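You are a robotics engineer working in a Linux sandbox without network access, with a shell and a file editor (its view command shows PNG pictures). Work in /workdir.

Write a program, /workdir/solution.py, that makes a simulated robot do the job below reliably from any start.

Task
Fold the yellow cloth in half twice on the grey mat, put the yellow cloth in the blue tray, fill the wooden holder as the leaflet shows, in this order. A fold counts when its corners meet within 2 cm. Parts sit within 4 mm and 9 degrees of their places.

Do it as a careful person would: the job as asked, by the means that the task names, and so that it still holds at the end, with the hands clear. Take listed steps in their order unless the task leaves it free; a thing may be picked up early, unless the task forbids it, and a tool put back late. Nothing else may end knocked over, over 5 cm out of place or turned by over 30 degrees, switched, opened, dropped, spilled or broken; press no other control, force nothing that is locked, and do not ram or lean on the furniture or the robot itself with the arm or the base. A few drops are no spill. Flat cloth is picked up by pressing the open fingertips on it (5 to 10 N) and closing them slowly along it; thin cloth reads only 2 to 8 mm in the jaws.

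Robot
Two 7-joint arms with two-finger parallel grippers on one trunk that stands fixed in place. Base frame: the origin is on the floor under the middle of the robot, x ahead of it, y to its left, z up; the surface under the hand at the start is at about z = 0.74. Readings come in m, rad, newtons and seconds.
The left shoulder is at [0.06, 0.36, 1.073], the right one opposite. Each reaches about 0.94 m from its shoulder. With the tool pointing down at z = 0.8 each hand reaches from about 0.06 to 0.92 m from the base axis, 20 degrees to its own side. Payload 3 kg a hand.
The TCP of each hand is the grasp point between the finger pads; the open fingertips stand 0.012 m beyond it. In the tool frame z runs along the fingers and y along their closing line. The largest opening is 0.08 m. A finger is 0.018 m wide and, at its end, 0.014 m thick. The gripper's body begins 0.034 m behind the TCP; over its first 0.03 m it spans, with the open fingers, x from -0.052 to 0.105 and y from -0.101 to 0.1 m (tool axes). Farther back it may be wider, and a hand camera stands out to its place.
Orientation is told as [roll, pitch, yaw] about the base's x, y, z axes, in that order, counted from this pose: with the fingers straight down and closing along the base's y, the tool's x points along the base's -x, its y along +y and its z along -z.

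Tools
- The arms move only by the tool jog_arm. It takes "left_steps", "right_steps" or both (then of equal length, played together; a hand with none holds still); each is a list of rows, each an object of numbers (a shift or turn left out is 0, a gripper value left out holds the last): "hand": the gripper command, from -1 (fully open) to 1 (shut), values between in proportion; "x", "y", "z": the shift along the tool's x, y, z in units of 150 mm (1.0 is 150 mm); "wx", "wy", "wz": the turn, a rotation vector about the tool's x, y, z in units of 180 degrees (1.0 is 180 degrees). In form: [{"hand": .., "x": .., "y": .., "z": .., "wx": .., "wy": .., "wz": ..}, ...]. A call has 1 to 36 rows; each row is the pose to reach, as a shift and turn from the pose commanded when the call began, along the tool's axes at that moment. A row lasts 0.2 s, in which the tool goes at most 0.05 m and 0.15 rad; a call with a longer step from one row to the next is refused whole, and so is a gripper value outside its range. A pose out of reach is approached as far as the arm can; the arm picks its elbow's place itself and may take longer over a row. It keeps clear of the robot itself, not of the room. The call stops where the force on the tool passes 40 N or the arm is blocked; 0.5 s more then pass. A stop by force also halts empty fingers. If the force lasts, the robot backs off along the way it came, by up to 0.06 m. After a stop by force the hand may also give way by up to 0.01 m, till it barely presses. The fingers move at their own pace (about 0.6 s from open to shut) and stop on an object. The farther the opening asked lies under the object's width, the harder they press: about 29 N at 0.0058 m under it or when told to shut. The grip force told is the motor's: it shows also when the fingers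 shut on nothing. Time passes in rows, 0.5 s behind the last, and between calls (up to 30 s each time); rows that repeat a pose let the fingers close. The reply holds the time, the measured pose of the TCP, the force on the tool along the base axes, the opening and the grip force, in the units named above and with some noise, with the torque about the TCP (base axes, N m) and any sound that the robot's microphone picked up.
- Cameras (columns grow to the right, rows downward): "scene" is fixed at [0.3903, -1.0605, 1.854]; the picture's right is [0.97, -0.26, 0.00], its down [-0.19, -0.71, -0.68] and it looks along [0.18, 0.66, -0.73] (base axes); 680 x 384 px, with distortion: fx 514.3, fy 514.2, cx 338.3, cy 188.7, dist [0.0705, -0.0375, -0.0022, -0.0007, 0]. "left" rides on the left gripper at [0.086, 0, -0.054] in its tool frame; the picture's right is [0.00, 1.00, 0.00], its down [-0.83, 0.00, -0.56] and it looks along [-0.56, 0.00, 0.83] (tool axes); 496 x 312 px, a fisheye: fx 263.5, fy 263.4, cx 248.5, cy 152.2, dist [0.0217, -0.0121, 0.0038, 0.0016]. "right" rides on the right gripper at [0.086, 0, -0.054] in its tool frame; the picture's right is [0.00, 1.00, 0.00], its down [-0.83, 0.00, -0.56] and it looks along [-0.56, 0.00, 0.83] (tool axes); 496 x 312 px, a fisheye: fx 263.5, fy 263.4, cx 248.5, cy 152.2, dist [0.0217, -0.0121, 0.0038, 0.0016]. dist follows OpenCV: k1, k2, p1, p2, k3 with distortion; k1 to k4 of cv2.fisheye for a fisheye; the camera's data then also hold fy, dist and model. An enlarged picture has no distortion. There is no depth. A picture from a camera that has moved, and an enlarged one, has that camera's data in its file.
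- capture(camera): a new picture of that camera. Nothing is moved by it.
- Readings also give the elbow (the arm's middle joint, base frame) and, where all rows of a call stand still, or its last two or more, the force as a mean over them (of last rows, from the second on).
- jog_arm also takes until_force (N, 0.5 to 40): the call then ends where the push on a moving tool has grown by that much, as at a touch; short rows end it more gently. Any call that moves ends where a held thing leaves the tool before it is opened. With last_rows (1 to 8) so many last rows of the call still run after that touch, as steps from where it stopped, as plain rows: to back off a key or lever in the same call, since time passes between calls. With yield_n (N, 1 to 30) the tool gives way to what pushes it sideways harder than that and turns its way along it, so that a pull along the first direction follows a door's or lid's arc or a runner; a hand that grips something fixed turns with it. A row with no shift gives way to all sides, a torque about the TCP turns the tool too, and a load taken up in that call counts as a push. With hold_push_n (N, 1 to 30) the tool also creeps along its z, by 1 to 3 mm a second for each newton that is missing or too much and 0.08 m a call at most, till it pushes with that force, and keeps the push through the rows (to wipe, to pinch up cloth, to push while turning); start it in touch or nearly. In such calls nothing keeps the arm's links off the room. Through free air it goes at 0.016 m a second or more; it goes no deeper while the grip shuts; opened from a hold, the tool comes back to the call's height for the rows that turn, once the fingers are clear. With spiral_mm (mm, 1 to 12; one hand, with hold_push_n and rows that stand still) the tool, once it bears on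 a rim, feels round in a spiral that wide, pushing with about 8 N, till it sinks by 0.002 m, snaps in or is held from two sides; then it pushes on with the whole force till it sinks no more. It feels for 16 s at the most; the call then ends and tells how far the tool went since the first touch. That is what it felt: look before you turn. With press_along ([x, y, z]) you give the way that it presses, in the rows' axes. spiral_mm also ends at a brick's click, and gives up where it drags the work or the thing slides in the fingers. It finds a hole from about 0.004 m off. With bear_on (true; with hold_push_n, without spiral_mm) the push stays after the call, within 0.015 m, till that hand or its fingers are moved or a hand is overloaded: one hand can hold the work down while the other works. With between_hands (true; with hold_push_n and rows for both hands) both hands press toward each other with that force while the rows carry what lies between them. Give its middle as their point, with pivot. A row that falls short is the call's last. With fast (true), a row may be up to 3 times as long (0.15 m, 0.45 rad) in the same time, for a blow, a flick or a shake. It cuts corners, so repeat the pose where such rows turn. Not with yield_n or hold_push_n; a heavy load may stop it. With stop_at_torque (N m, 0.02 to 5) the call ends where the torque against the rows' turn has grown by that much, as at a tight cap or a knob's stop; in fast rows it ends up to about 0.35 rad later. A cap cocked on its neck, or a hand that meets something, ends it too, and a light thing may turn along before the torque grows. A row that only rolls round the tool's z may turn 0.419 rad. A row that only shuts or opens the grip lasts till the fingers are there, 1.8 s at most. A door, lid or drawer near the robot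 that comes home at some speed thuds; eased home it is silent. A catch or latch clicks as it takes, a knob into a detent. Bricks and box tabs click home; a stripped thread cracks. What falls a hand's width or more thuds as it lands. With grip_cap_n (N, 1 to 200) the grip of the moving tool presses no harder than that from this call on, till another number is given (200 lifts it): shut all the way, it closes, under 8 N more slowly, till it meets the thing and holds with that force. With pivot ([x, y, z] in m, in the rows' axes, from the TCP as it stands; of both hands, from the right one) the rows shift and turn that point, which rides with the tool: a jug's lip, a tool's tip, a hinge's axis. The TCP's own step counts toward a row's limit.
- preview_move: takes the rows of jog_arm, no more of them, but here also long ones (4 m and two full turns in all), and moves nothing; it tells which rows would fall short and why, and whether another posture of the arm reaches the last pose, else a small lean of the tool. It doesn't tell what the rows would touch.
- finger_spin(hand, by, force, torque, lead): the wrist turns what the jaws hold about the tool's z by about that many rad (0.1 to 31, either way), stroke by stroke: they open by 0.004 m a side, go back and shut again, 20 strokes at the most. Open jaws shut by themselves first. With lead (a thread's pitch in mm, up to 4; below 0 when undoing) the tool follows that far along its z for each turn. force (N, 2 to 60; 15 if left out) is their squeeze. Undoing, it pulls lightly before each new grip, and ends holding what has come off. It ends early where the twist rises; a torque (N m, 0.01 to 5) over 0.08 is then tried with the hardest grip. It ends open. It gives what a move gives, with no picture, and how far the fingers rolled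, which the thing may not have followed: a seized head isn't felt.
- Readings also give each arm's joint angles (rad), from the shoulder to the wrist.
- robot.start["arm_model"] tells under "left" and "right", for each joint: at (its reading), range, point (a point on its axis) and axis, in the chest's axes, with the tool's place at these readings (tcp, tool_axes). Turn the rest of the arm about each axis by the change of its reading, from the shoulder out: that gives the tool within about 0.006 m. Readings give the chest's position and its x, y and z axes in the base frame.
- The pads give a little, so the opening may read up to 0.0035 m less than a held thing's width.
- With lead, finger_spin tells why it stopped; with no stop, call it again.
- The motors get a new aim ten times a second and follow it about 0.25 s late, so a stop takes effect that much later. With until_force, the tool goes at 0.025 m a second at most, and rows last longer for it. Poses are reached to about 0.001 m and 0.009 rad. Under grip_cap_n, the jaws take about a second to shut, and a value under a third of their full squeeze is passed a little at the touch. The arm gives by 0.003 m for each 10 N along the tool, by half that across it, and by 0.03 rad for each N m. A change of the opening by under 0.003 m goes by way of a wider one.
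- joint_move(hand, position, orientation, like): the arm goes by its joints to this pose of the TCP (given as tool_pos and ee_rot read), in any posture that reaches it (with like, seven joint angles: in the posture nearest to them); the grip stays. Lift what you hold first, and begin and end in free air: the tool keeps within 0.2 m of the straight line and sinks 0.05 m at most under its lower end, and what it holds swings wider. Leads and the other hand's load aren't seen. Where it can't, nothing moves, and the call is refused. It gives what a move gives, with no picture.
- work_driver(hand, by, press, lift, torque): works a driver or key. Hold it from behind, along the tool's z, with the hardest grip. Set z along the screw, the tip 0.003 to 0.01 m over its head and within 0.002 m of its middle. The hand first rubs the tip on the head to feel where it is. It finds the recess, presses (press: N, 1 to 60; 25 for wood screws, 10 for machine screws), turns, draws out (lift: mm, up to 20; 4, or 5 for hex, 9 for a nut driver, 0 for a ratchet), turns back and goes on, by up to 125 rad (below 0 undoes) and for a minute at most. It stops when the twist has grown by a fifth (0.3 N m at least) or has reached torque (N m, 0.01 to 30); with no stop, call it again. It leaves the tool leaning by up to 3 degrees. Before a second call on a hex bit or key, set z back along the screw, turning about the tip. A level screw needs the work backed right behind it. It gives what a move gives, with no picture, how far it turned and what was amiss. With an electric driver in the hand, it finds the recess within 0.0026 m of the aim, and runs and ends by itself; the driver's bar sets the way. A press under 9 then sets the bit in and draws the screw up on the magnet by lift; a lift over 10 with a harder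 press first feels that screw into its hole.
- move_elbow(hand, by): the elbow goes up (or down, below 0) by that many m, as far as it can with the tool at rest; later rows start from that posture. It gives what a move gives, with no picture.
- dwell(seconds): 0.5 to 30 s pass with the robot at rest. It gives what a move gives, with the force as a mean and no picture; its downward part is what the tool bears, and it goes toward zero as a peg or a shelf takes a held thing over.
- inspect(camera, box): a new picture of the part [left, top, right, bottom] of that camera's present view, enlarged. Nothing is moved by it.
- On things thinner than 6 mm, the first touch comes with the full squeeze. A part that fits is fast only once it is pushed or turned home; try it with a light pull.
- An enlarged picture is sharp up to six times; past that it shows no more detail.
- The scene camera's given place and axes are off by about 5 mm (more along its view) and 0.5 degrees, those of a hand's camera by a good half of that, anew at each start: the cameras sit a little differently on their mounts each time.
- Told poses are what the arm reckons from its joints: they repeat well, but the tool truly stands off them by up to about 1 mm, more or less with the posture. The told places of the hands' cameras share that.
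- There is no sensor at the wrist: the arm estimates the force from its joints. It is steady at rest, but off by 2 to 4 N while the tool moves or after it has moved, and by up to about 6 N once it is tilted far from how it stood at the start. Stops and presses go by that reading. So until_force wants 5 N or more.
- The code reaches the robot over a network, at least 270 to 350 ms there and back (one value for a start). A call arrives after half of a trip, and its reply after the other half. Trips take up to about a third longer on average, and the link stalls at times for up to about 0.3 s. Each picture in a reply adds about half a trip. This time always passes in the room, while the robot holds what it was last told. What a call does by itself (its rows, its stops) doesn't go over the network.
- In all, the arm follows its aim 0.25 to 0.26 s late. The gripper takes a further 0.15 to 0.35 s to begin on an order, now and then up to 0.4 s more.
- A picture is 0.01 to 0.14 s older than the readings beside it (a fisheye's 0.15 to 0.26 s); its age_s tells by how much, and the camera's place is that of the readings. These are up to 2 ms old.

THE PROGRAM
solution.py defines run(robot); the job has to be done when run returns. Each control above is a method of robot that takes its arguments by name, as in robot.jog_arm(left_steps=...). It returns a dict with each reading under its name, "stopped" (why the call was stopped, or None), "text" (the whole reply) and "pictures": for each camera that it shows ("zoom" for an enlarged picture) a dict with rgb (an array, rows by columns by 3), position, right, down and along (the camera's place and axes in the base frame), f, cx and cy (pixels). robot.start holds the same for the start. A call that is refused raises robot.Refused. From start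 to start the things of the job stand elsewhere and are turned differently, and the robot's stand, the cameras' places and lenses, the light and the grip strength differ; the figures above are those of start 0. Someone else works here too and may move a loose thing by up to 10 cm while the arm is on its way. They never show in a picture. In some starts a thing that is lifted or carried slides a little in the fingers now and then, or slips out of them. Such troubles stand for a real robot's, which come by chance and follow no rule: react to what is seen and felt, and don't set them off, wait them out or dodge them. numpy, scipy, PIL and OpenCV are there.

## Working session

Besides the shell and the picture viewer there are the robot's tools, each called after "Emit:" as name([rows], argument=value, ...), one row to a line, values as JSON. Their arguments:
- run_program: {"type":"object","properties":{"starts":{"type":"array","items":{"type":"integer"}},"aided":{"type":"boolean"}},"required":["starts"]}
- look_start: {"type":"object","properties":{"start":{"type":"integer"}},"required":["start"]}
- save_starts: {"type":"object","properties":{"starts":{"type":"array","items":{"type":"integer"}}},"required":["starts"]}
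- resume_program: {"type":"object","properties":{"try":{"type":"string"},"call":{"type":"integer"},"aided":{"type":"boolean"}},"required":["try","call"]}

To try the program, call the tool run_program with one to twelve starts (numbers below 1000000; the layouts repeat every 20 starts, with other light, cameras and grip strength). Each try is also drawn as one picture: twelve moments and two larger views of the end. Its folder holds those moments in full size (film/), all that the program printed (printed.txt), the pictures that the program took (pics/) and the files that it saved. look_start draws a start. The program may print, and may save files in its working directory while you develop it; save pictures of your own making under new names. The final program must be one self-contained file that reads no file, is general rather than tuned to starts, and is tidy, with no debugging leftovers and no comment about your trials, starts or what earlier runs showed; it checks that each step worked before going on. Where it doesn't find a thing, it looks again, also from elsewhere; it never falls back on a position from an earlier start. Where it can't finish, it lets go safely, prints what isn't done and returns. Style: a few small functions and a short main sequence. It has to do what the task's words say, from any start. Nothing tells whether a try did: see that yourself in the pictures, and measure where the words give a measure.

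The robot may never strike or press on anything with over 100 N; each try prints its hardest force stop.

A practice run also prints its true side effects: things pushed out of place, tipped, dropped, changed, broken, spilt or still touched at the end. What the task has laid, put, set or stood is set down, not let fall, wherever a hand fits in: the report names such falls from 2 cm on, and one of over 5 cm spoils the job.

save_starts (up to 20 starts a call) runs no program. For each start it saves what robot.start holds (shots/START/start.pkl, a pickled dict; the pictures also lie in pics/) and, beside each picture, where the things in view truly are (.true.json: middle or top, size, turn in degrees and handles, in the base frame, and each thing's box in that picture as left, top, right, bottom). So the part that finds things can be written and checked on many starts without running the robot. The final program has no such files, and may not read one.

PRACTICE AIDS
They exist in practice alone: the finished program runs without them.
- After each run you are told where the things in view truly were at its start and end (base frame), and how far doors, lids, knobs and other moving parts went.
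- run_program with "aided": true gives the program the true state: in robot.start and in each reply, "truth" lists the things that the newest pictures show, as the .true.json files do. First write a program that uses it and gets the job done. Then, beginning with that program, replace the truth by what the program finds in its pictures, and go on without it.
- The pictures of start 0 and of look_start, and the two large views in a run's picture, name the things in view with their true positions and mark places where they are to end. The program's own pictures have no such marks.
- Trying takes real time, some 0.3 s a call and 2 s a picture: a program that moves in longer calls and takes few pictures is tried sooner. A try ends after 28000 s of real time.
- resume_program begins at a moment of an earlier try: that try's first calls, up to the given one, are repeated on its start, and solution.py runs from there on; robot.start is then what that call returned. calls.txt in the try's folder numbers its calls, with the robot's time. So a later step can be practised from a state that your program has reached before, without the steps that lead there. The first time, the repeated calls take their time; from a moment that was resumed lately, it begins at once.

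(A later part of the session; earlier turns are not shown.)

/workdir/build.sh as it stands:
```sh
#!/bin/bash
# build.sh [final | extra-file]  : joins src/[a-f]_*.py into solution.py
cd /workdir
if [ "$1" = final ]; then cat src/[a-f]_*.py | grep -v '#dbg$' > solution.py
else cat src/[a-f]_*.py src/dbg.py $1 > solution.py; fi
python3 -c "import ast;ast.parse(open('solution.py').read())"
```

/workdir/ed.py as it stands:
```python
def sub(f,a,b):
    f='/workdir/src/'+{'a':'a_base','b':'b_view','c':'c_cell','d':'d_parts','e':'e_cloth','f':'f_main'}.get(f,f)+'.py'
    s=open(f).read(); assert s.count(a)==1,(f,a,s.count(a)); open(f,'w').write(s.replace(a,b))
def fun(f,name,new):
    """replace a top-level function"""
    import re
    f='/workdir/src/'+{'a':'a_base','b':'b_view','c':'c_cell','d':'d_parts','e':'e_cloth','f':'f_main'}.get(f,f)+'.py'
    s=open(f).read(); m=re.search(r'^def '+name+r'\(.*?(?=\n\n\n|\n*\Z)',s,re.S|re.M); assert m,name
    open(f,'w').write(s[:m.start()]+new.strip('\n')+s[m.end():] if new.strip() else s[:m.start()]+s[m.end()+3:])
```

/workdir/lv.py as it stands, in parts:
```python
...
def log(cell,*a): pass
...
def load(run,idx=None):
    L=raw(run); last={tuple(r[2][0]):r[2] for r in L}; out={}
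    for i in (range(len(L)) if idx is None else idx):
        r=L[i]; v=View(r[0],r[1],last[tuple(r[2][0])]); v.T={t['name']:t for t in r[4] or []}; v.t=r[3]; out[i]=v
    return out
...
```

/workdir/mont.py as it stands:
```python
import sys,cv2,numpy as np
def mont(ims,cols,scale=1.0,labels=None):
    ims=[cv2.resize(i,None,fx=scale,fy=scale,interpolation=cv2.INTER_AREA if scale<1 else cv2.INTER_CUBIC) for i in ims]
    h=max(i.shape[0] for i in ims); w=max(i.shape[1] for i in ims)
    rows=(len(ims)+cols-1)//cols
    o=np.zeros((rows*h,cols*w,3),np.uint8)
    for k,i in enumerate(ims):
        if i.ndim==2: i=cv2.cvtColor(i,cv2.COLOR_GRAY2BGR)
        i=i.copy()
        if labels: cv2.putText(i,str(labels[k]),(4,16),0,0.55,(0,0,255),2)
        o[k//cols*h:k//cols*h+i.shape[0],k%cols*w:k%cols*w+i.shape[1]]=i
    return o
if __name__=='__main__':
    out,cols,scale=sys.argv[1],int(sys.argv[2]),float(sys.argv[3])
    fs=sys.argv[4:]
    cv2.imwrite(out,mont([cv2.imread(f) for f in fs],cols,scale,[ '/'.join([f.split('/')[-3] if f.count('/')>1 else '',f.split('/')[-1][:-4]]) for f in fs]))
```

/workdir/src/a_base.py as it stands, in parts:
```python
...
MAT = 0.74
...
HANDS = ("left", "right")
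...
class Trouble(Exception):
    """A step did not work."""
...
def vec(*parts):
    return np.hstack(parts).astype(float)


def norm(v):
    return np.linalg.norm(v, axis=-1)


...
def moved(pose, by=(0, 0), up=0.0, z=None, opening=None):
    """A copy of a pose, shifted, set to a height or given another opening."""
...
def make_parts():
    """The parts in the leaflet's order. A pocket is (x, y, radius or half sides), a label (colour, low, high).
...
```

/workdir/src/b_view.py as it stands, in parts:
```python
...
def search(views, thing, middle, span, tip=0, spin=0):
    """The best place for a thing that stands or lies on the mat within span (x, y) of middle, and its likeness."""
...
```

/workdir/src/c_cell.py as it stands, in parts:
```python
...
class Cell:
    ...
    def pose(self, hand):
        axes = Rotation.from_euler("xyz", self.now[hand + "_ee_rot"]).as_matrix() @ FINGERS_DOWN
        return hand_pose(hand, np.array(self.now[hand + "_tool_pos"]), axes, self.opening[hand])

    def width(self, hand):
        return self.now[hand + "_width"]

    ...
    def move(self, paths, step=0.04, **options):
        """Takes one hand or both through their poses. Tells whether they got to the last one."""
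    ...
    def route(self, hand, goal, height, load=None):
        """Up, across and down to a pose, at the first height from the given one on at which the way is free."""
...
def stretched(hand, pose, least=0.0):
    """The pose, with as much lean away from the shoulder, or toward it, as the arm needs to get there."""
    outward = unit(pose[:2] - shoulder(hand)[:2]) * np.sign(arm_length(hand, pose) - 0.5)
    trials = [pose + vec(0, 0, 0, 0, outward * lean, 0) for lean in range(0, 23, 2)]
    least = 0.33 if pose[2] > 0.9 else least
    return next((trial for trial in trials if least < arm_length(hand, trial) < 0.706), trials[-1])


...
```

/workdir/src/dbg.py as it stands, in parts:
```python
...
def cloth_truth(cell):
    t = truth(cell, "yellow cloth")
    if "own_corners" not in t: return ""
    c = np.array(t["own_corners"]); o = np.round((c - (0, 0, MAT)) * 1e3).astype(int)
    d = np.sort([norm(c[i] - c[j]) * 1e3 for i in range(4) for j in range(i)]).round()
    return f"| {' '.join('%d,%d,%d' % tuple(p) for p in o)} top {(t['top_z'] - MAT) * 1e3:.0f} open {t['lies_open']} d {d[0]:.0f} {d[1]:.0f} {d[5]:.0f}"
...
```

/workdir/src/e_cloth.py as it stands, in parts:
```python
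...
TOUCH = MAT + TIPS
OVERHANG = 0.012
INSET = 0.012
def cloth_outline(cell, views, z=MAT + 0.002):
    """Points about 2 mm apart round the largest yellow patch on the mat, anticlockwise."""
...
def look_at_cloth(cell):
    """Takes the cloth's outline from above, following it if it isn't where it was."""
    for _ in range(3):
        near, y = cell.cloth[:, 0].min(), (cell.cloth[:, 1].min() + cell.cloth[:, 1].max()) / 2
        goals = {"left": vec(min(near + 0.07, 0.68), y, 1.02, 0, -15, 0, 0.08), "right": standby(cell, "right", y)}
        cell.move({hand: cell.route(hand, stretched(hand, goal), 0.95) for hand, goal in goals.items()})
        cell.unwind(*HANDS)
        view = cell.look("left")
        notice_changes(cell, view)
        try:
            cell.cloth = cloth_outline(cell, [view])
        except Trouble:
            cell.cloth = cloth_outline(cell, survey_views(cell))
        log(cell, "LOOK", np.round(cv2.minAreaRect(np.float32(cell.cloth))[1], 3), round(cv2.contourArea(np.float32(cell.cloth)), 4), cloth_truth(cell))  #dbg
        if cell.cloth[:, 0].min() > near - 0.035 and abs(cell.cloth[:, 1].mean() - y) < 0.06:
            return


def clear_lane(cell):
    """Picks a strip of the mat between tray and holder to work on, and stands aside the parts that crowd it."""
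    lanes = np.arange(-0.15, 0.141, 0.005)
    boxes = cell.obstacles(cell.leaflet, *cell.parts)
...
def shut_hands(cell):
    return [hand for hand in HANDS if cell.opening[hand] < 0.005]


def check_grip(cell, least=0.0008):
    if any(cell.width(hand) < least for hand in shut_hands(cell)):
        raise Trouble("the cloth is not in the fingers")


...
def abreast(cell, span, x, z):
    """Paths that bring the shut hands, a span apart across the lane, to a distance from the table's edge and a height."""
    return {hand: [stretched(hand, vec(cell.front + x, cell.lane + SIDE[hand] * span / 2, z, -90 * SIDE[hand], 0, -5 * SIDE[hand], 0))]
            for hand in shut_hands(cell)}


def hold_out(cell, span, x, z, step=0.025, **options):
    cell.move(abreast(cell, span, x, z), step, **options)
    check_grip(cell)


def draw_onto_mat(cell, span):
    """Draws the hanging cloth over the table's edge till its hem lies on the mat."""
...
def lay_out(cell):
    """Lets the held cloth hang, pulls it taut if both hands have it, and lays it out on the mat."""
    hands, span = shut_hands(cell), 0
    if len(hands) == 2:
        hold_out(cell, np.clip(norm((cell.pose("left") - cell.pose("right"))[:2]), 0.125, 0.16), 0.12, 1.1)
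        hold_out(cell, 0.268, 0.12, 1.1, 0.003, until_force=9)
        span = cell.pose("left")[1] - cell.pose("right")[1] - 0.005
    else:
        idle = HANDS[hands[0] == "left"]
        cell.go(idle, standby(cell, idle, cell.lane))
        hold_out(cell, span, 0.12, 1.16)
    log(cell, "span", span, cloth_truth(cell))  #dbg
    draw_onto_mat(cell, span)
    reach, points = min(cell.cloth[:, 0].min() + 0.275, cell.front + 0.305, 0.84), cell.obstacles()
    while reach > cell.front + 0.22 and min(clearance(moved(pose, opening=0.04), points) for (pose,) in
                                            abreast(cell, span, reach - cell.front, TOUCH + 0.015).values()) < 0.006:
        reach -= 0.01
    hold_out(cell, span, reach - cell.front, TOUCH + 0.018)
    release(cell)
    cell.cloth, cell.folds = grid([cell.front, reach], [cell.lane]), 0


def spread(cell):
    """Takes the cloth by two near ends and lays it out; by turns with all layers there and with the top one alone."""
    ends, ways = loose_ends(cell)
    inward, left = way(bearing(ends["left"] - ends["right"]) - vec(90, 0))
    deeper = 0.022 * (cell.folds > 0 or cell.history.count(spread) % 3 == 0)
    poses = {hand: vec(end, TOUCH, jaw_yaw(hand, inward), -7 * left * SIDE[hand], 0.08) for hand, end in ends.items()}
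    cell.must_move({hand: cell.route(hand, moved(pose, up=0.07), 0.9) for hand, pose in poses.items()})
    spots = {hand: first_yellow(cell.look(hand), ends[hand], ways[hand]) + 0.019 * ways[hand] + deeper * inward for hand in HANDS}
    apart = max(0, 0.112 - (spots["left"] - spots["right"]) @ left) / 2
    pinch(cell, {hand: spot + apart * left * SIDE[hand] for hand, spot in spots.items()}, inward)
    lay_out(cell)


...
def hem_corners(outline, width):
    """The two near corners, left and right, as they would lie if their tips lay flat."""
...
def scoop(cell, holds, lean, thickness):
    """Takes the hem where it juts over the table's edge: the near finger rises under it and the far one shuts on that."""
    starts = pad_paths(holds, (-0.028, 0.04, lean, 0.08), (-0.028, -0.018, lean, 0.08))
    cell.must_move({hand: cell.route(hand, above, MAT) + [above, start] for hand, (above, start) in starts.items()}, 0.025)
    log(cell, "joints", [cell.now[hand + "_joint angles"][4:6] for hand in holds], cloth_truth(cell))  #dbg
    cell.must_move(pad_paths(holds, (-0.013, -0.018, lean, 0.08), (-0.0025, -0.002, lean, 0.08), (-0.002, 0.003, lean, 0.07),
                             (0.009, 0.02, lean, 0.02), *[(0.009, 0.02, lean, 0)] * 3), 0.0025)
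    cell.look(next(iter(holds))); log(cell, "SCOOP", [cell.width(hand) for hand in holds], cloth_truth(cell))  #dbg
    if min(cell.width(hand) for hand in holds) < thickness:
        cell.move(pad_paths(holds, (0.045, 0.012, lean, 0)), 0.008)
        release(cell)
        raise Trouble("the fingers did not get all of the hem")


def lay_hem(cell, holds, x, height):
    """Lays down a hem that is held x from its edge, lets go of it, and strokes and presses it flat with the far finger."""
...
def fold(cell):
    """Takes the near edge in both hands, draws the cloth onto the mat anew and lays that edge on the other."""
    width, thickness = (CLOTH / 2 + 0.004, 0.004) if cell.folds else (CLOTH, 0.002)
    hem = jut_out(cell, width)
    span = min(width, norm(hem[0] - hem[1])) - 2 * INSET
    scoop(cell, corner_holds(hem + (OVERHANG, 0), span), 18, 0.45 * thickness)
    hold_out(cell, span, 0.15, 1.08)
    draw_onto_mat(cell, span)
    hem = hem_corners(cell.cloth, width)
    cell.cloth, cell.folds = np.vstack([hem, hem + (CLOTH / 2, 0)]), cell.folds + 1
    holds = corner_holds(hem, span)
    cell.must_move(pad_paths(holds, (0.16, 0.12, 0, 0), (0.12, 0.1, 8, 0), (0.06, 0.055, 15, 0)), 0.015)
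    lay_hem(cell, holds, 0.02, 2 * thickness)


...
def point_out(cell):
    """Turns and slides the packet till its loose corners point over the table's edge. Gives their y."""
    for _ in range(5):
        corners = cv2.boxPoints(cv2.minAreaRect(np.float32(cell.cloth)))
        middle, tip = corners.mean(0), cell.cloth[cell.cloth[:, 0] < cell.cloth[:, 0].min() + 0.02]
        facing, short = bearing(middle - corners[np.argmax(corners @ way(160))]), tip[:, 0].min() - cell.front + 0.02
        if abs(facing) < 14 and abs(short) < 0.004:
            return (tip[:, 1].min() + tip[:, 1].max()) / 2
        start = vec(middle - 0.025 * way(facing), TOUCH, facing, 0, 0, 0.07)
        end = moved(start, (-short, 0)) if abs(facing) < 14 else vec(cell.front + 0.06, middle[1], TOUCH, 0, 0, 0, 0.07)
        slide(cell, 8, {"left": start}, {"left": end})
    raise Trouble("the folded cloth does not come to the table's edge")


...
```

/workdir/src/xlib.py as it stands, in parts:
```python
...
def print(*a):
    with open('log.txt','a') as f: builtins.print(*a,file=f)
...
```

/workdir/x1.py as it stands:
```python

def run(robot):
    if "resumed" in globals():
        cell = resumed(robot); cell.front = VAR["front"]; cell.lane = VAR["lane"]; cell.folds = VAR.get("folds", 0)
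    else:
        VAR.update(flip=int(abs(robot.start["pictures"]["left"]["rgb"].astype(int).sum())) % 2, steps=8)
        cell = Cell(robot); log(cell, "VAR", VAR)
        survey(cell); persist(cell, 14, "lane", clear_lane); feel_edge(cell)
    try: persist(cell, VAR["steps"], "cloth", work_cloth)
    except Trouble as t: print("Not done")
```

```bash
cd /workdir && cat rel2.py t26.py t27.py ed.py; python3 rel2.py 042 0; python3 rel2.py 042 1; python3 rel2.py 042 2
```

```text
"""rel2.py run : per start, offsets top-minus-bottom corner after each fold (x,y,z in mm, in the frame of the laying)"""
import sys,glob,re
import numpy as np
def C(l):
    m=re.search(r'\| (.*?) top (\d+) open ([\d.]+) d (\d+) (\d+) (\d+)',l)
    return np.array([[int(x) for x in p.split(',')] for p in m[1].split()]),int(m[6])
f=lambda p:'%3d,%3d,%2d' % tuple(np.round(p))
A={}
for d in sorted(glob.glob(f'runs/{sys.argv[1]}_*')):
    L=[l for l in open(d+'/log.txt') if '| ' in l]; k=[i for i,l in enumerate(L) if '] laid' in l][-3:]
    if len(k)<3: continue
    try:
      for n,i in enumerate(k):
        c,_=C(L[i]); o=np.argsort(c[:,2]); op,e=C(L[i+1])[0],C(L[i+2])
        if n==0:
            b=sorted(o[:2],key=lambda j:-c[j,1]); t=sorted(o[2:],key=lambda j:-c[j,1]); s=' | '.join(' > '.join(f(x[t[j]]-x[b[j]]) for x in (c,op,e[0])) for j in (0,1))
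        if n==1: order=o; s=' | '.join(' '.join(f(x[j]-x[o[0]]) for j in o[1:]) for x in (c,op,e[0]))+f' ={e[1]}'
        if n==2:
            h=np.array(re.search(r'laid \[(.*?)\]',L[i])[1].split(),float); T=[l for l in open(d+'/log.txt') if 'seen blue tray' in l][-1]; t=np.array(re.search(r'tray \[(.*?)\]',T)[1].split(),float)[:2]
            a=np.arctan2(*(t-h)[::-1])+np.pi/4; R=np.array([[np.cos(a),np.sin(a),0],[-np.sin(a),np.cos(a),0],[0,0,1]])
            s=' | '.join(' '.join(f(R@(x[j]-x[order[0]])) for j in order[1:]) for x in (c,op,e[0]))+f' ={e[1]}'
        A.setdefault(n,[]).append(d[-4:]+' '+s)
    except Exception as x: print(d,x)
for n in A:
    if not sys.argv[2:] or str(n) in sys.argv[2]: print(['fold1 L | R: laid>opened>end','fold2 laid|opened|end','stow laid|opened|end'][n]); print('\n'.join(A[n]))
from lv import *
import re
f=lambda p:','.join('%3d'%x for x in np.round(p))
def C(l):
    m=re.search(r'\| (.*?) top',l); return np.array([[int(x) for x in p.split(',')] for p in m[1].split()],float)
for n in (0,1):
  print('fold',n+1,': corner rel. pad before scoop (x from edge) > in jaws rel TCP > at laid rel TCP ; bottom corner rel hold')
  for d in sorted(glob.glob(f'runs/{sys.argv[1]}_*')):
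    L=open(d+'/log.txt').readlines(); R=raw(d[5:]); e=[l for l in L if 'edge felt' in l][0].split(); front=(float(e[-2])+float(e[-1]))*1e3
    k=[i for i,l in enumerate(L) if '] laid' in l][-3:][n]; s=max(i for i in range(k) if '] SCOOP' in L[i]); vi=lambda l:int(l.split(']')[0].split('v')[1])
    V=load(d[5:],[vi(L[s]),vi(L[s])+1,vi(L[s])+2,vi(L[k])]); v0,vl,vr,v1=V.values(); H=np.array(re.search(r'laid \[(.*?)\]',L[k])[1].split(),float).reshape(2,2)*1e3
    out=[]
    for j,v in enumerate((vl,vr)):
        t=vec(v0.tcp[0],v.tcp[1],v0.tcp[2]-MAT)*1e3; t1=(v1.tcp-(0,0,MAT))*1e3+vec(H[j]-H[0],0)
        for i in np.argsort(norm(C(L[s])-t))[:1+n]:
            if n and j: continue
            out.append(f((C(L[s-1])[i]-(front,t[1],0)))+' >'+f(C(L[s])[i]-t)+' >'+f(C(L[k])[i]-t1))
        if not(n and j): out.append(' '.join('b'+f(c[:2]-H[j]) for c in C(L[k]) if c[2]<12 and norm(c[:2]-H[j])<40))
    print(d[-4:],' | '.join(out))
from lv import *
import re
ims=[];lab=[]; n=int(sys.argv[2])
for s in sys.argv[3:]:
    d=f'{sys.argv[1]}_start{s}'; L=open(f'runs/{d}/log.txt').readlines(); k=[i for i,l in enumerate(L) if '] laid' in l][-3:][n]; vi=int(L[k].split(']')[0].split('v')[1])
    H=np.array(re.search(r'laid \[(.*?)\]',L[k])[1].split(),float).reshape(2,2); m=H.mean(0); w=.1 if n else .18
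    for v in load(d,[vi-2,vi-1]).values():
        P=grid(m[0]+np.linspace(.5*w,-.3*w,160),m[1]+np.linspace(w,-w,400),[MAT+.002]).reshape(160,400,3); im=cv2.remap(bgr(v),v.pixels(P).astype(np.float32),None,2)
        im=np.uint8((im*(200/np.percentile(im,99))).clip(0,255)); px=lambda p:(int((m[1]+w-p[1])*200/w),int((m[0]+.5*w-p[0])*200/w))
        cv2.line(im,px(H[0]),px(H[1]),(255,0,0),1)
        for c in np.array([[int(x) for x in p.split(',')] for p in re.search(r'\| (.*?) top',L[k-1])[1].split()])/1e3:
            if c[2]<.05: cv2.circle(im,px(c),2,(255,0,255),-1); cv2.putText(im,'%d'%(c[2]*1e3),px(c-(.008,0,0)),0,.35,(255,0,255))
        ims.append(im); lab.append(s)
cv2.imwrite('v/a.png',mont(ims,4,1,lab))
def sub(f,a,b):
    f='/workdir/src/'+{'a':'a_base','b':'b_view','c':'c_cell','d':'d_parts','e':'e_cloth','f':'f_main'}.get(f,f)+'.py'
    s=open(f).read(); assert s.count(a)==1,(f,a,s.count(a)); open(f,'w').write(s.replace(a,b))
def fun(f,name,new):
    """replace a top-level function"""
    import re
    f='/workdir/src/'+{'a':'a_base','b':'b_view','c':'c_cell','d':'d_parts','e':'e_cloth','f':'f_main'}.get(f,f)+'.py'
    s=open(f).read(); m=re.search(r'^def '+name+r'\(.*?(?=\n\n\n|\n*\Z)',s,re.S|re.M); assert m,name
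    open(f,'w').write(s[:m.start()]+new.strip('\n')+s[m.end():] if new.strip() else s[:m.start()]+s[m.end()+3:])
fold1 L | R: laid>opened>end
2200  19,-22,25 >   3,-14,11 >   1,-13, 6 |  15, 10,29 >   0,  7,16 >  -3,  6, 4
2204  15,-11,22 >   3, -3, 9 >   3, -2, 5 |  19, 16,22 >   6,  6,11 >   4,  5, 8
2207  12,-26,30 >  -4,-16,15 >  -7,-16, 7 |  17, -9,16 >   9, -7, 7 >  10, -4, 9
2212  11,-23,29 >  -7,-19,14 >  -9,-17, 7 |  16,  2,23 >  11,  1,10 >  12,  1,10
2213  19,-12,13 >  12,-11,11 >  13,-10,11 |  16,  6,28 >   2,  3, 2 >   2,  3, 2
2214  16,-13,22 >   4, -6, 8 >   4, -6, 6 |  22, 10,24 >   8,  7,11 >   7,  6,11
2215  15,-14,26 >   2, -8, 5 >   2, -7, 3 |  20, 22,14 >   9, 10, 4 >   9,  9, 5
2216  18,-10,29 >  12, -5,23 >   3, -2, 8 |  17, 11,24 >   3,  9,10 >   2,  9, 9
2217  16,-15,28 >   2, -6, 5 >   1, -6, 3 |  16,  5,21 >   7,  2, 9 >   7,  2, 9
2218   7,-22,31 >  -8,-13,13 > -10,-13, 7 |  19, 18,22 >   2,  9, 7 >   2, 10, 6
2219  19,-11,12 >  10, -7, 3 >  13,-11, 2 |  13,  2,21 >  -1,  0, 2 >  -1, -2, 1
2230  14,-19,31 >   1, -3,10 >   1, -2, 4 |  19, 18,22 >   2,  8,13 >   1,  6, 8
fold2 laid|opened|end
2200   2, 11, 6  21,  6,24  19,  5,28 |   1, 13, 4  11, 10,15   4,  9,15 |   1, 13, 3  11, 12,10   2,  9,11 =19
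2204  -3, -6, 5  14, -7,24  15,-11,26 |  -3, -6, 4   2,  1, 6   3, -2,12 |  -3, -5, 3   2,  2, 5   3, -1, 9 =10
2207  -6, -4, 4  14, -8,19  12,-15,24 |  -6, -4, 3   7, -3,11   5, -8,16 |  -6, -4, 3   6, -2,10   4, -7,14 =16
2212  -8, -6, 2  10,-15,24   9,-27,28 |  -7, -6, 3  -4,-12, 4  -1,-20,16 |  -7, -6, 2  -4,-12, 4  -2,-20,16 =26
2213  -6,  2, 6   9, -6,24   8, -7,24 |  -6,  2, 2  -3, -3, 9  -4, -3, 4 |  -7,  2, 2  -4, -3, 8  -5, -3, 4 =9
2214  -3,  0, 5  14,-20,27  13,-13,28 |  -3, -1, 6   3,-12,16   0, -6,14 |  -3,  0, 1   2,-11,14  -3, -5, 3 =18
2215   2, 11, 4  25,  0,23  22,  3,29 |   2, 10, 0  15,  4,15   5,  7,14 |   2, 10, 0  14,  4,11   3,  7, 7 =18
2216  -2,  0, 4  16, -8,24  14, -6,27 |  -1,  1, 1   9, -3,13   0, -1, 3 |  -1,  1, 2   9, -2,13   0, -1, 3 =16
2217  -3, -1, 6  11,-16,24  11,-10,24 |  -3,  0, 2   3, -9,13  -2, -5, 5 |  -3,  0, 2   2, -9,12  -2, -5, 5 =15
2218   1, -1, 6  22,-13,25  21,-11,28 |   1, -1, 4  14, -5,15   5, -6,11 |   1,  0, 4  13, -5,13   4, -6, 7 =19
2219  -8, -9, 5  10, -7,21   8, -9,30 | -10, -9, 2  -4, -3, 8  -7, -5, 9 | -10, -9, 2  -5, -3, 5  -7, -5, 6 =14
2230   1,  0, 3  15,-10,25  14,-10,26 |   2,  0, 4   8, -5,17  -1, -8, 8 |   2,  0, 3   7, -5,13  -2, -7, 3 =16
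stow laid|opened|end
2200   3, 10,11  11, 15, 9   4,  8,12 |   4,  6,20  13, 12,19   6,  5,21 |  -3, 13, 4   9, 15,12   2, 11,13 =21
2204  -3, -4, 2   4,  3, 6   5,  0, 7 |  -6, -5, 2   1,  5, 5   3,  2, 6 |  -5, -5, 2   1,  2, 4   5,  0, 9 =13
2207  -5, -5, 6   3,  2, 4   1, -1, 6 |  -6, -4, 6   4,  3, 6   3, -1, 7 |  -8, -1, 1   4,  3, 9   6, -1,11 =16
2212  -7, -6, 6  -8, -9, 4 -13,-16, 4 |  -9, -7, 7  -9,-11, 5  -9,-17, 6 | -10, -3, 5  -9,-11, 6  -7,-18,15 =24
2213  -6,  3,24  -3,  2,24  -6,  2,22 |  -6,  3,22  -3,  2,23  -5,  0,21 | -17, 12, 5 -13, 11,11 -15,  9, 7 =21
2214   0,  0, 5  -4, -7, 1  -3, -4, 4 |  -2, -1, 5  -3,-10, 7  -5, -4, 5 |  -2,  1, 2  -1,-11,12  -4, -5, 3 =16
2215   4,  8, 9  11,  9, 4   5,  7,10 |   5,  9, 8  14,  8, 5   5,  7, 9 |   4, 11, 1  15,  6,10   3,  9, 4 =19
2216  -1, -2, 4   3, -1, 2  -2, -3, 5 |  -2, -1, 5   8, -1, 5  -3, -3, 5 |  -2,  0, 4  11, -1,14   0, -2, 5 =18
2217  -2, -2, 4  -3, -7, 2  -2, -4, 3 |  -3, -1, 4   3, -5, 7  -1, -3, 4 |  -2, -1, 1   5, -8,12   0, -4, 4 =15
2218   1,  2, 6   7,  5, 4   2,  2, 6 |  -1,  1, 5  10,  4, 7   1,  3, 6 |  -2,  1, 5   9,  0,14   0,  0, 8 =16
2219 -10,-11, 2  -6, -3, 7  -9, -8,10 | -10, -9, 5  -3,  0, 7  -6, -1,10 | -10,-10, 2  -2, -1, 5  -5, -2, 5 =14
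2230   1,  1, 3   3,  2, 3  -3, -3, 4 |   0,  0, 4   6,  0, 7  -4, -3, 4 |  -1,  1, 3   8, -2,15  -2, -3, 3 =17
```

```bash
cd /workdir && python3 t26.py 042 2>&1 | cut -c1-170; cat lv.py sm.py
```

```text
fold 1 : corner rel. pad before scoop (x from edge) > in jaws rel TCP > at laid rel TCP ; bottom corner rel hold
2200 -14, 13,  0 > -2, -6,  5 > -2, -7,  4 | b -5, 14 | -10,-13,  0 > -3, -2, 11 > -3,  0, 13 | b -2,-11
2204 -10, 10, -1 > -1,  2,  1 > -2,  2,  1 | b  0, 14 |  -9, -8,  7 > -1,  6,  1 > -1,  4,  0 | b -3,-11
2207 -13, 12,  0 > -3, -2,  7 > -3, -2,  8 | b  2, 24 |  -9, -2, 18 >  9,-23,  8 >  0,-31,  5 | 
2212 -12, 11, -1 > -3,  2,  7 > -3,  1,  7 | b  4, 24 |  -7,-12, 15 > -1,-13,  1 > -3,-17,  1 | b -1,-19
2213  -2,  5, 11 >  3,  1, -8 >  3,  2, -8 | b -1, 15 | -10,-17,  0 > -2,-11,  6 >  1,-12,  7 | b  0,-17
2214  -9, 11, -1 > -1,  2,  0 > -1,  2,  0 | b  0, 16 | -10, -9, 12 >  0, -6,  2 >  0, -7,  2 | b -5,-16
2215 -11, 11, -3 > -2,  0,  5 > -2,  0,  4 | b  0, 13 |  -9, -9,  5 >  0, 11, -8 >  1, 10, -6 | b -2,-13
2216 -11, 14, -1 > -2,  3,  7 > -2,  4,  6 | b -2, 13 |  -9,-12, 11 > -2, -9,  3 > -2, -7,  1 | b -1,-19
2217 -10, 13, -1 > -1,  2,  5 > -1,  3,  5 | b  0, 17 |  -6,-12, 13 >  0,-11,  0 > -1,-10, -2 | b  0,-16
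2218 -13, 12, -2 > -6, -5, 15 > -6, -5, 14 | b  4, 17 |  -9, -4, 11 > -2,  6,  2 > -1,  5,  1 | b -3,-13
2219  -9, 11, -7 >  2,  3, -7 >  2,  3, -7 | b -1, 13 | -12,-10, -3 > -1, -7,  4 >  0, -5,  6 | b  3, -8
2230 -14, 12, -4 > -3, -8, 11 > -3, -9, 11 | b -1, 11 |  -9, -7, 12 > -1,  7,  1 >  1,  5,  1 | b -2,-12
fold 2 : corner rel. pad before scoop (x from edge) > in jaws rel TCP > at laid rel TCP ; bottom corner rel hold
2200 -11, 11,  7 > -2,  7,  2 > -1,  8,  2 |  -5, 12,  6 >  0,  8, -2 >  1,  9, -2 | b -1, 12 b -3,  1
2204  -5,  9,  7 > -1,  2,  0 >  0,  4,  0 |  -7, 12,  1 > -1,  6, -2 > -1,  8, -2 | b  2, 14 b -1,  8
2207  -5,  1, 13 >  0, -4,  0 >  0, -3, -1 |  -4,  7,  6 >  2,  4, -5 >  2,  4, -6 | b  5, 11 b -1,  7
2212  -9,  5, -1 > -1,  0, -2 >  0,  1, -2 |  -7, -5, 11 > -1,-12,  2 > -1,-11,  2 | b  7, 16 b -1, 10
2213 -10,  8, -4 >  1,  6, -1 >  0,  6, -1 |  -9,  8,  2 >  2,  7, -1 >  1,  7, -1 | b  2, 14 b  8, 12
2214 -12, 11, -1 > -2,  1,  3 > -2,  1,  3 |  -6,  4, 12 > -1, -5,  1 > -1, -6,  2 | b  2, 13 b -1, 13
2215 -13,  8,  1 > -2,  1,  2 > -1,  1,  2 |  -1,  3,  9 >  1, -1, -4 >  2, -2, -4 | b -6, -2 b -4,  9
2216  -4, 10, 10 >  1,  6, -2 >  1,  6, -2 | -12, 12,  1 >  0,  8,  1 > -1,  8,  1 | b  2, 13 b  0, 13
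2217  -7,  5, 10 >  1,  0,  1 >  1, -1,  0 | -11, 10,  1 >  0,  6,  0 >  1,  5,  0 | b  6, 14 b  3, 13
2218  -4,  8,  8 >  0,  1, -1 >  0,  1, -1 | -12, 10,  0 > -1,  3,  1 > -1,  3,  2 | b -5, 13 b -4, 12
2219 -10, 14,  4 > -1,  7,  6 > -1,  6,  6 |  -7, 14,  3 >  1, 10, -3 >  1,  8, -3 | b  0,  6 b  8, 15
2230 -10,  8, -4 >  0,  3,  1 >  0,  4,  1 |  -5,  8,  7 >  1,  4,  0 >  1,  4,  0 | b  2, 14 b  3, 14
import pickle,glob,cv2,numpy as np,time,sys
from mont import mont
exec(''.join(open(f).read() for f in sorted(glob.glob('/workdir/src/[a-f]_*.py'))))
np.set_printoptions(precision=4,suppress=True,linewidth=200)
def log(cell,*a): pass
def seen(*a): pass
def truth(*a): return {}
def raw(run):
    f=open(glob.glob(f'/workdir/runs/{run}/views.pkl')[0],'rb'); L=[]
    while True:
        try: L.append(pickle.load(f))
        except EOFError: return L
def load(run,idx=None):
    L=raw(run); last={tuple(r[2][0]):r[2] for r in L}; out={}
    for i in (range(len(L)) if idx is None else idx):
        r=L[i]; v=View(r[0],r[1],last[tuple(r[2][0])]); v.T={t['name']:t for t in r[4] or []}; v.t=r[3]; out[i]=v
    return out
def bgr(v): return cv2.cvtColor(v.lens['rgb'],cv2.COLOR_RGB2BGR)
def draw(im,v,thing,place,col=(255,0,255)):
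    for _,p in thing.solids: cv2.polylines(im,[cv2.convexHull((v.pixels(placed(p,place))*16).round().astype(np.int32))],True,col,1,cv2.LINE_AA,4)
    return im
def shade(v):
    im=bgr(v); e=cv2.Canny((v.tones['clear']*255).astype(np.uint8),50,100); im[e>0]=(0,255,0); return im
if __name__=='__main__':
    ims=[];lab=[]
    for a in sys.argv[2:]:
        run,idx=a.split(':'); run=run.replace('/','_start')
        for i,v in load(run,[int(k) for k in idx.split(',')]).items(): ims.append(bgr(v)); lab.append(f'{a.split(":")[0]} v{i}')
    c=int(sys.argv[1]); cv2.imwrite('v/a.png',mont(ims,c,min(1,3.2/c),lab))
"""sm.py run [starts] : one line per stage with the corners relative to the bottom right one"""
import sys,glob,re
import numpy as np
for d in sorted(glob.glob(f'runs/{sys.argv[1]}_*')):
    if sys.argv[2:] and d.split('start')[1] not in sys.argv[2:]: continue
    out=[]
    for l in open(d+'/log.txt'):
        w=l.split('] ',1)[-1].split()
        if not w: continue
        m=re.search(r'open ([\d.]+) d (\d+) (\d+) (\d+)',l)
        if w[0]=='VAR': out.append(' '.join(re.findall(r': (-?[\d.]+)',l)))
        elif w[0] in('STOP','SHORT','UNWIND'): out.append(w[0]+'@'+l[1:].split()[0])
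        elif w[0]=='TROUBLE': out.append('!'+'_'.join(w[2:7]))
        elif w[0]=='STEP': out.append({'spread':'SP','gather':'GA','fold':'F','turn_strip':'TU','fold_once':'F1','fold_again':'F2','stow':'ST'}[w[1]])
        elif w[0]=='SCOOP': out.append('w'+'/'.join(str(round(float(x)*1e3,1)) for x in re.search(r'SCOOP \[(.*?)\]',l)[1].split(',')))
        elif w[0]=='LOOK' and m:
            t=f'v{re.search(r" v(-?[0-9]+)",l)[1]}:'+(f'({m[2]},{m[3]},{m[4]})' if int(m[2])<45 else f'o{m[1]}')
            if out and t.split(':')[1]==out[-1].split(':')[-1] and out[-1][0]=='v': out.pop()
            out.append(t)
    print(d.split('start')[1],' '.join(out))
```

```bash
cd /workdir && cat > t28.py <<'E'
from lv import *
import re
def C(l):
    m=re.search(r'\| (.*?) top',l); return np.array([[int(x) for x in p.split(',')] for p in m[1].split()],float)
for d in sorted(glob.glob(f'runs/{sys.argv[1]}_*')):
    L=open(d+'/log.txt').readlines(); vi=lambda l:int(l.split(']')[0].split('v')[1]); out=[]
    for n in (0,1):
        k=[i for i,l in enumerate(L) if '] laid' in l][-3:][n]
        vl,vr=load(d[5:],[vi(L[k])-2,vi(L[k])-1]).values(); lane=(vl.tcp[1]+vr.tcp[1])*500; span=(vl.tcp[1]-vr.tcp[1])*1e3
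        H=np.array(re.search(r'laid \[(.*?)\]',L[k])[1].split(),float).reshape(2,2)*1e3
        c=C(L[k-1]); o=np.argsort(c[:,2]); b,t=c[o[:2]],c[o[2:]]
        if n==0: out.append('span %.0f top w %.0f mid %+.0f | bottom w %.0f mid %+.0f seen %+.0f tilt %+.0f seen %+.0f'%(span,np.ptp(t[:,1]),t[:,1].mean()-lane,np.ptp(b[:,1]),b[:,1].mean()-lane,H[:,1].mean()-lane,b[b[:,1].argmax(),0]-b[b[:,1].argmin(),0],H[0,0]-H[1,0]))
        else: out.append('span %.0f top %+.0f %+.0f bottom %+.0f %+.0f seen mid %+.0f tilt %+.0f'%(span,*(t[:,1]-lane),*(b[:,1]-lane),H[:,1].mean()-lane,H[0,0]-H[1,0]))
    print(d[-4:],' || '.join(out))
E
python3 t28.py 042
```

```text
2200 span 269 top w 265 mid -4 | bottom w 293 mid -8 seen -8 tilt -13 seen -4 || span 122 top +70 +69 bottom +72 +80 seen mid +11 tilt +8
2204 span 267 top w 265 mid +4 | bottom w 291 mid -6 seen -7 tilt -3 seen -4 || span 122 top +68 +64 bottom +72 +66 seen mid -1 tilt +4
2207 span 240 top w 269 mid -16 | bottom w 283 mid -5 seen -7 tilt +7 seen +10 || span 123 top +66 +59 bottom +78 +70 seen mid +6 tilt +10
2212 span 250 top w 266 mid -7 | bottom w 290 mid -2 seen -4 tilt +11 seen +9 || span 123 top +63 +51 bottom +77 +70 seen mid +0 tilt +4
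2213 span 263 top w 277 mid -6 | bottom w 293 mid -14 seen -13 tilt -17 seen -13 || span 121 top +68 +67 bottom +71 +73 seen mid -2 tilt +4
2214 span 261 top w 270 mid -2 | bottom w 291 mid -13 seen -13 tilt -11 seen -9 || span 122 top +56 +63 bottom +86 +84 seen mid +13 tilt +14
2215 span 270 top w 259 mid +6 | bottom w 291 mid +13 seen +12 tilt +18 seen +14 || span 122 top +59 +62 bottom +62 +71 seen mid +3 tilt +7
2216 span 261 top w 274 mid -2 | bottom w 294 mid -3 seen +0 tilt +3 seen +4 || span 119 top +66 +68 bottom +74 +71 seen mid +1 tilt +1
2217 span 258 top w 274 mid -3 | bottom w 292 mid +3 seen +3 tilt +10 seen +11 || span 120 top +60 +66 bottom +82 +80 seen mid +8 tilt +7
2218 span 263 top w 253 mid +1 | bottom w 288 mid -0 seen -0 tilt +11 seen +1 || span 121 top +63 +64 bottom +79 +78 seen mid +4 tilt +7
2219 span 266 top w 277 mid -3 | bottom w 282 mid +12 seen +9 tilt +11 seen +13 || span 116 top +67 +65 bottom +77 +70 seen mid +7 tilt +2
2230 span 266 top w 254 mid -1 | bottom w 288 mid -1 seen -1 tilt -2 seen -2 || span 120 top +65 +65 bottom +80 +77 seen mid +6 tilt +8
```

```bash
cd /workdir && cat > t29.py <<'E'
from lv import *
import re
def C(l):
    m=re.search(r'\| (.*?) top',l); return np.array([[int(x) for x in p.split(',')] for p in m[1].split()],float)
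class K: pass
cell=K(); cell.parts=make_parts(); cell.parts[0].place=vec(.5,-.9,.8,0,0,0)
f=lambda p:','.join('%3d'%x for x in np.round(p))
for d in sorted(glob.glob(f'runs/{sys.argv[1]}_*')):
    L=open(d+'/log.txt').readlines(); vi=lambda l:int(l.split(']')[0].split('v')[1]); out=[]
    e=[l for l in L if 'edge felt' in l][0].split(); cell.front=(float(e[-2])+float(e[-1]))
    k=[i for i,l in enumerate(L) if '] laid' in l][-3:][1]
    V=list(load(d[5:],[vi(L[k])-2,vi(L[k])-1]).values())
    c=C(L[k-1]); o=np.argsort(c[:,2]); b=c[o[:2]]; m=b.mean(0)[:2]; c2=C(L[k])[o[:2]]
    out.append(f(b[0]-vec(m,0))+' '+f(b[1]-vec(m,0))+' moved '+f(c2.mean(0)[:2]-m))
    for z in (.002,.005):
        O=cloth_outline(cell,V,MAT+z); h=hem_corners(O,.15); tip=O[np.argmax(O@(-1,1))]; n=O[norm(O-tip)<.025]
        out.append(f(h[0]*1e3-m)+' tip '+f(tip*1e3-m)+' box '+f(vec(n[:,0].min(),n[:,1].max())*1e3-m)+' w %.0f t %.0f'%(norm(h[0]-h[1])*1e3,(h[0,0]-h[1,0])*1e3))
    print(d[-4:],' | '.join(out))
E
python3 t29.py 042
```

```text
2200  -1, -4,  1   1,  4, 13 moved   0,  2 |   3,  5 tip   1,  0 box   0,  1 w 142 t 10 |   5,  5 tip   1,  0 box   1,  3 w 143 t 9
2204   2,  3,  1  -2, -3,  6 moved   0,  1 |   0,  3 tip   1,  1 box  -3,  3 w 146 t 5 |   3,  4 tip   6,  3 box   0,  3 w 147 t 7
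2207   3,  4,  1  -3, -4, 12 moved   1,  2 |   1,  6 tip   6,  5 box  -3,  5 w 149 t 13 |   3,  6 tip   9,  5 box  -2,  5 w 150 t 13
2212   4,  4,  1  -4, -4,  5 moved   1,  0 |  -1,  0 tip  -4, -8 box  -4,  0 w 147 t 5 |   0,  0 tip  -2, -8 box  -2,  1 w 147 t 3
2213   4, -1,  1  -4,  1,  9 moved   0,  0 |  -6, -2 tip  -7, -2 box  -8,  0 w 143 t 4 |  -4, -1 tip  -7, -2 box  -7,  0 w 144 t 4
2214   2,  1,  1  -2, -1, 12 moved  -1,  1 |   0,  1 tip  -2, -4 box  -4,  0 w 148 t 16 |   1,  1 tip  -2, -4 box  -2,  2 w 149 t 14
2215  -2, -4,  1   2,  4,  1 moved  -4,  0 |   2,  9 tip   2,  3 box  -2,  4 w 145 t 9 |   4, 10 tip   7,  6 box   1,  6 w 146 t 10
2216   0,  2,  1   0, -2, 12 moved   0,  2 |  -2,  1 tip   2,  2 box  -2,  2 w 144 t 1 |   1,  2 tip   4,  2 box  -1,  3 w 146 t 1
2217   2,  1,  3  -2, -1, 11 moved   0,  0 |  -4,  1 tip  -4, -3 box  -7,  1 w 147 t 8 |  -3,  1 tip  -4, -3 box  -4,  1 w 149 t 7
2218  -1,  0,  1   1,  0,  6 moved  -2, -1 |   3, -3 tip   3, -4 box   3, -2 w 143 t 8 |   6, -1 tip   4, -2 box   4, -2 w 145 t 8
2219   4,  4, 10  -4, -4, 12 moved   1,  2 |  -3,  4 tip   0,  1 box  -9,  2 w 141 t 3 |  -1,  5 tip   3,  2 box  -8,  4 w 144 t 2
2230   0,  2,  1   0, -2, 12 moved   0,  2 |  -2,  1 tip  -1,  1 box  -4,  1 w 146 t 9 |   0,  1 tip   1,  1 box  -2,  1 w 147 t 9
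```

```bash
cd /workdir && cp src/e_cloth.py old_e_cloth_v6.py && cat > /tmp/e.py <<'E'
from ed import *
sub('e','OVERHANG = 0.012','OVERHANG = 0.011')
fun('e','check_grip','''
def has_cloth(cell, least=0.0008):
    return all(cell.width(hand) > least for hand in shut_hands(cell))


def check_grip(cell):
    if not has_cloth(cell):
        raise Trouble("the cloth is not in the fingers")
''')
sub('e','''cloth_truth(cell))  #dbg
    check_grip(cell)


def release''','''cloth_truth(cell))  #dbg
    if not has_cloth(cell):
        cell.move({hand: [moved(cell.pose(hand), up=-0.025)] for hand in spots}, 0.01)
        release(cell)
        raise Trouble("the pinch missed the cloth")


def release''')
sub('e','''def hold_out(cell, span, x, z, step=0.025, **options):
    cell.move(abreast(cell, span, x, z), step, **options)
    check_grip(cell)
''','''def hold_out(cell, span, x, z):
    cell.move(abreast(cell, span, x, z), 0.025)
    check_grip(cell)


def pull_taut(cell, span, widest):
    """Lets the cloth hang and moves the hands apart, a little at a time, till it pulls on them. Gives their span."""
    hold_out(cell, span - 0.005, 0.14, 1.09)
    pulls = []
    for span in np.append(np.arange(span, widest - 0.002, 0.005), widest):
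        hold_out(cell, span, 0.14, 1.09)
        pulls.append(cell.now["right_ft_force"][1] - cell.now["left_ft_force"][1])
        log(cell, "pull", round(span, 3), np.round([cell.now[hand + "_ft_force"][1] for hand in HANDS], 1), [cell.width(hand) for hand in HANDS])  #dbg
        if pulls[-1] > min(pulls) + 7:
            return span - 0.005
    return span
''')
sub('e','''        hold_out(cell, np.clip(norm((cell.pose("left") - cell.pose("right"))[:2]), 0.125, 0.16), 0.12, 1.1)
        hold_out(cell, 0.268, 0.12, 1.1, 0.003, until_force=9)
        span = cell.pose("left")[1] - cell.pose("right")[1] - 0.005
''','''        span = pull_taut(cell, np.clip(norm((cell.pose("left") - cell.pose("right"))[:2]) - 0.012, 0.125, 0.25), 0.268)
''')
sub('e','''cell.route(hand, moved(pose, up=0.07), 0.9) for''','''cell.route(hand, stretched(hand, moved(pose, up=0.07)), 0.9) for''')
sub('e','''    if min(cell.width(hand) for hand in holds) < thickness:''','''    if not has_cloth(cell, thickness):''')
sub('e','''    hold_out(cell, span, 0.15, 1.08)
    draw_onto_mat(cell, span)
    hem = hem_corners(cell.cloth, width)
''','''    span = pull_taut(cell, span, min(span + 0.07 * width, width - 0.016))
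    draw_onto_mat(cell, span)
    hem = hem_corners(cell.cloth, width)
    hem[1, 0] += 0.006 * cell.folds  # the first fold bulges up, so its end looks nearer than it is
''')
sub('e','lay_hem(cell, holds, 0.02, 2 * thickness)','lay_hem(cell, holds, 0.017, 2 * thickness)')
sub('e','tip[:, 0].min() - cell.front + 0.02\n','tip[:, 0].min() - cell.front + 0.0185\n')
E
PYTHONPATH=. python3 /tmp/e.py && sed -i 's/steps=8/steps=12/' x1.py && ./build.sh x1.py
```

```text
(no output)
```

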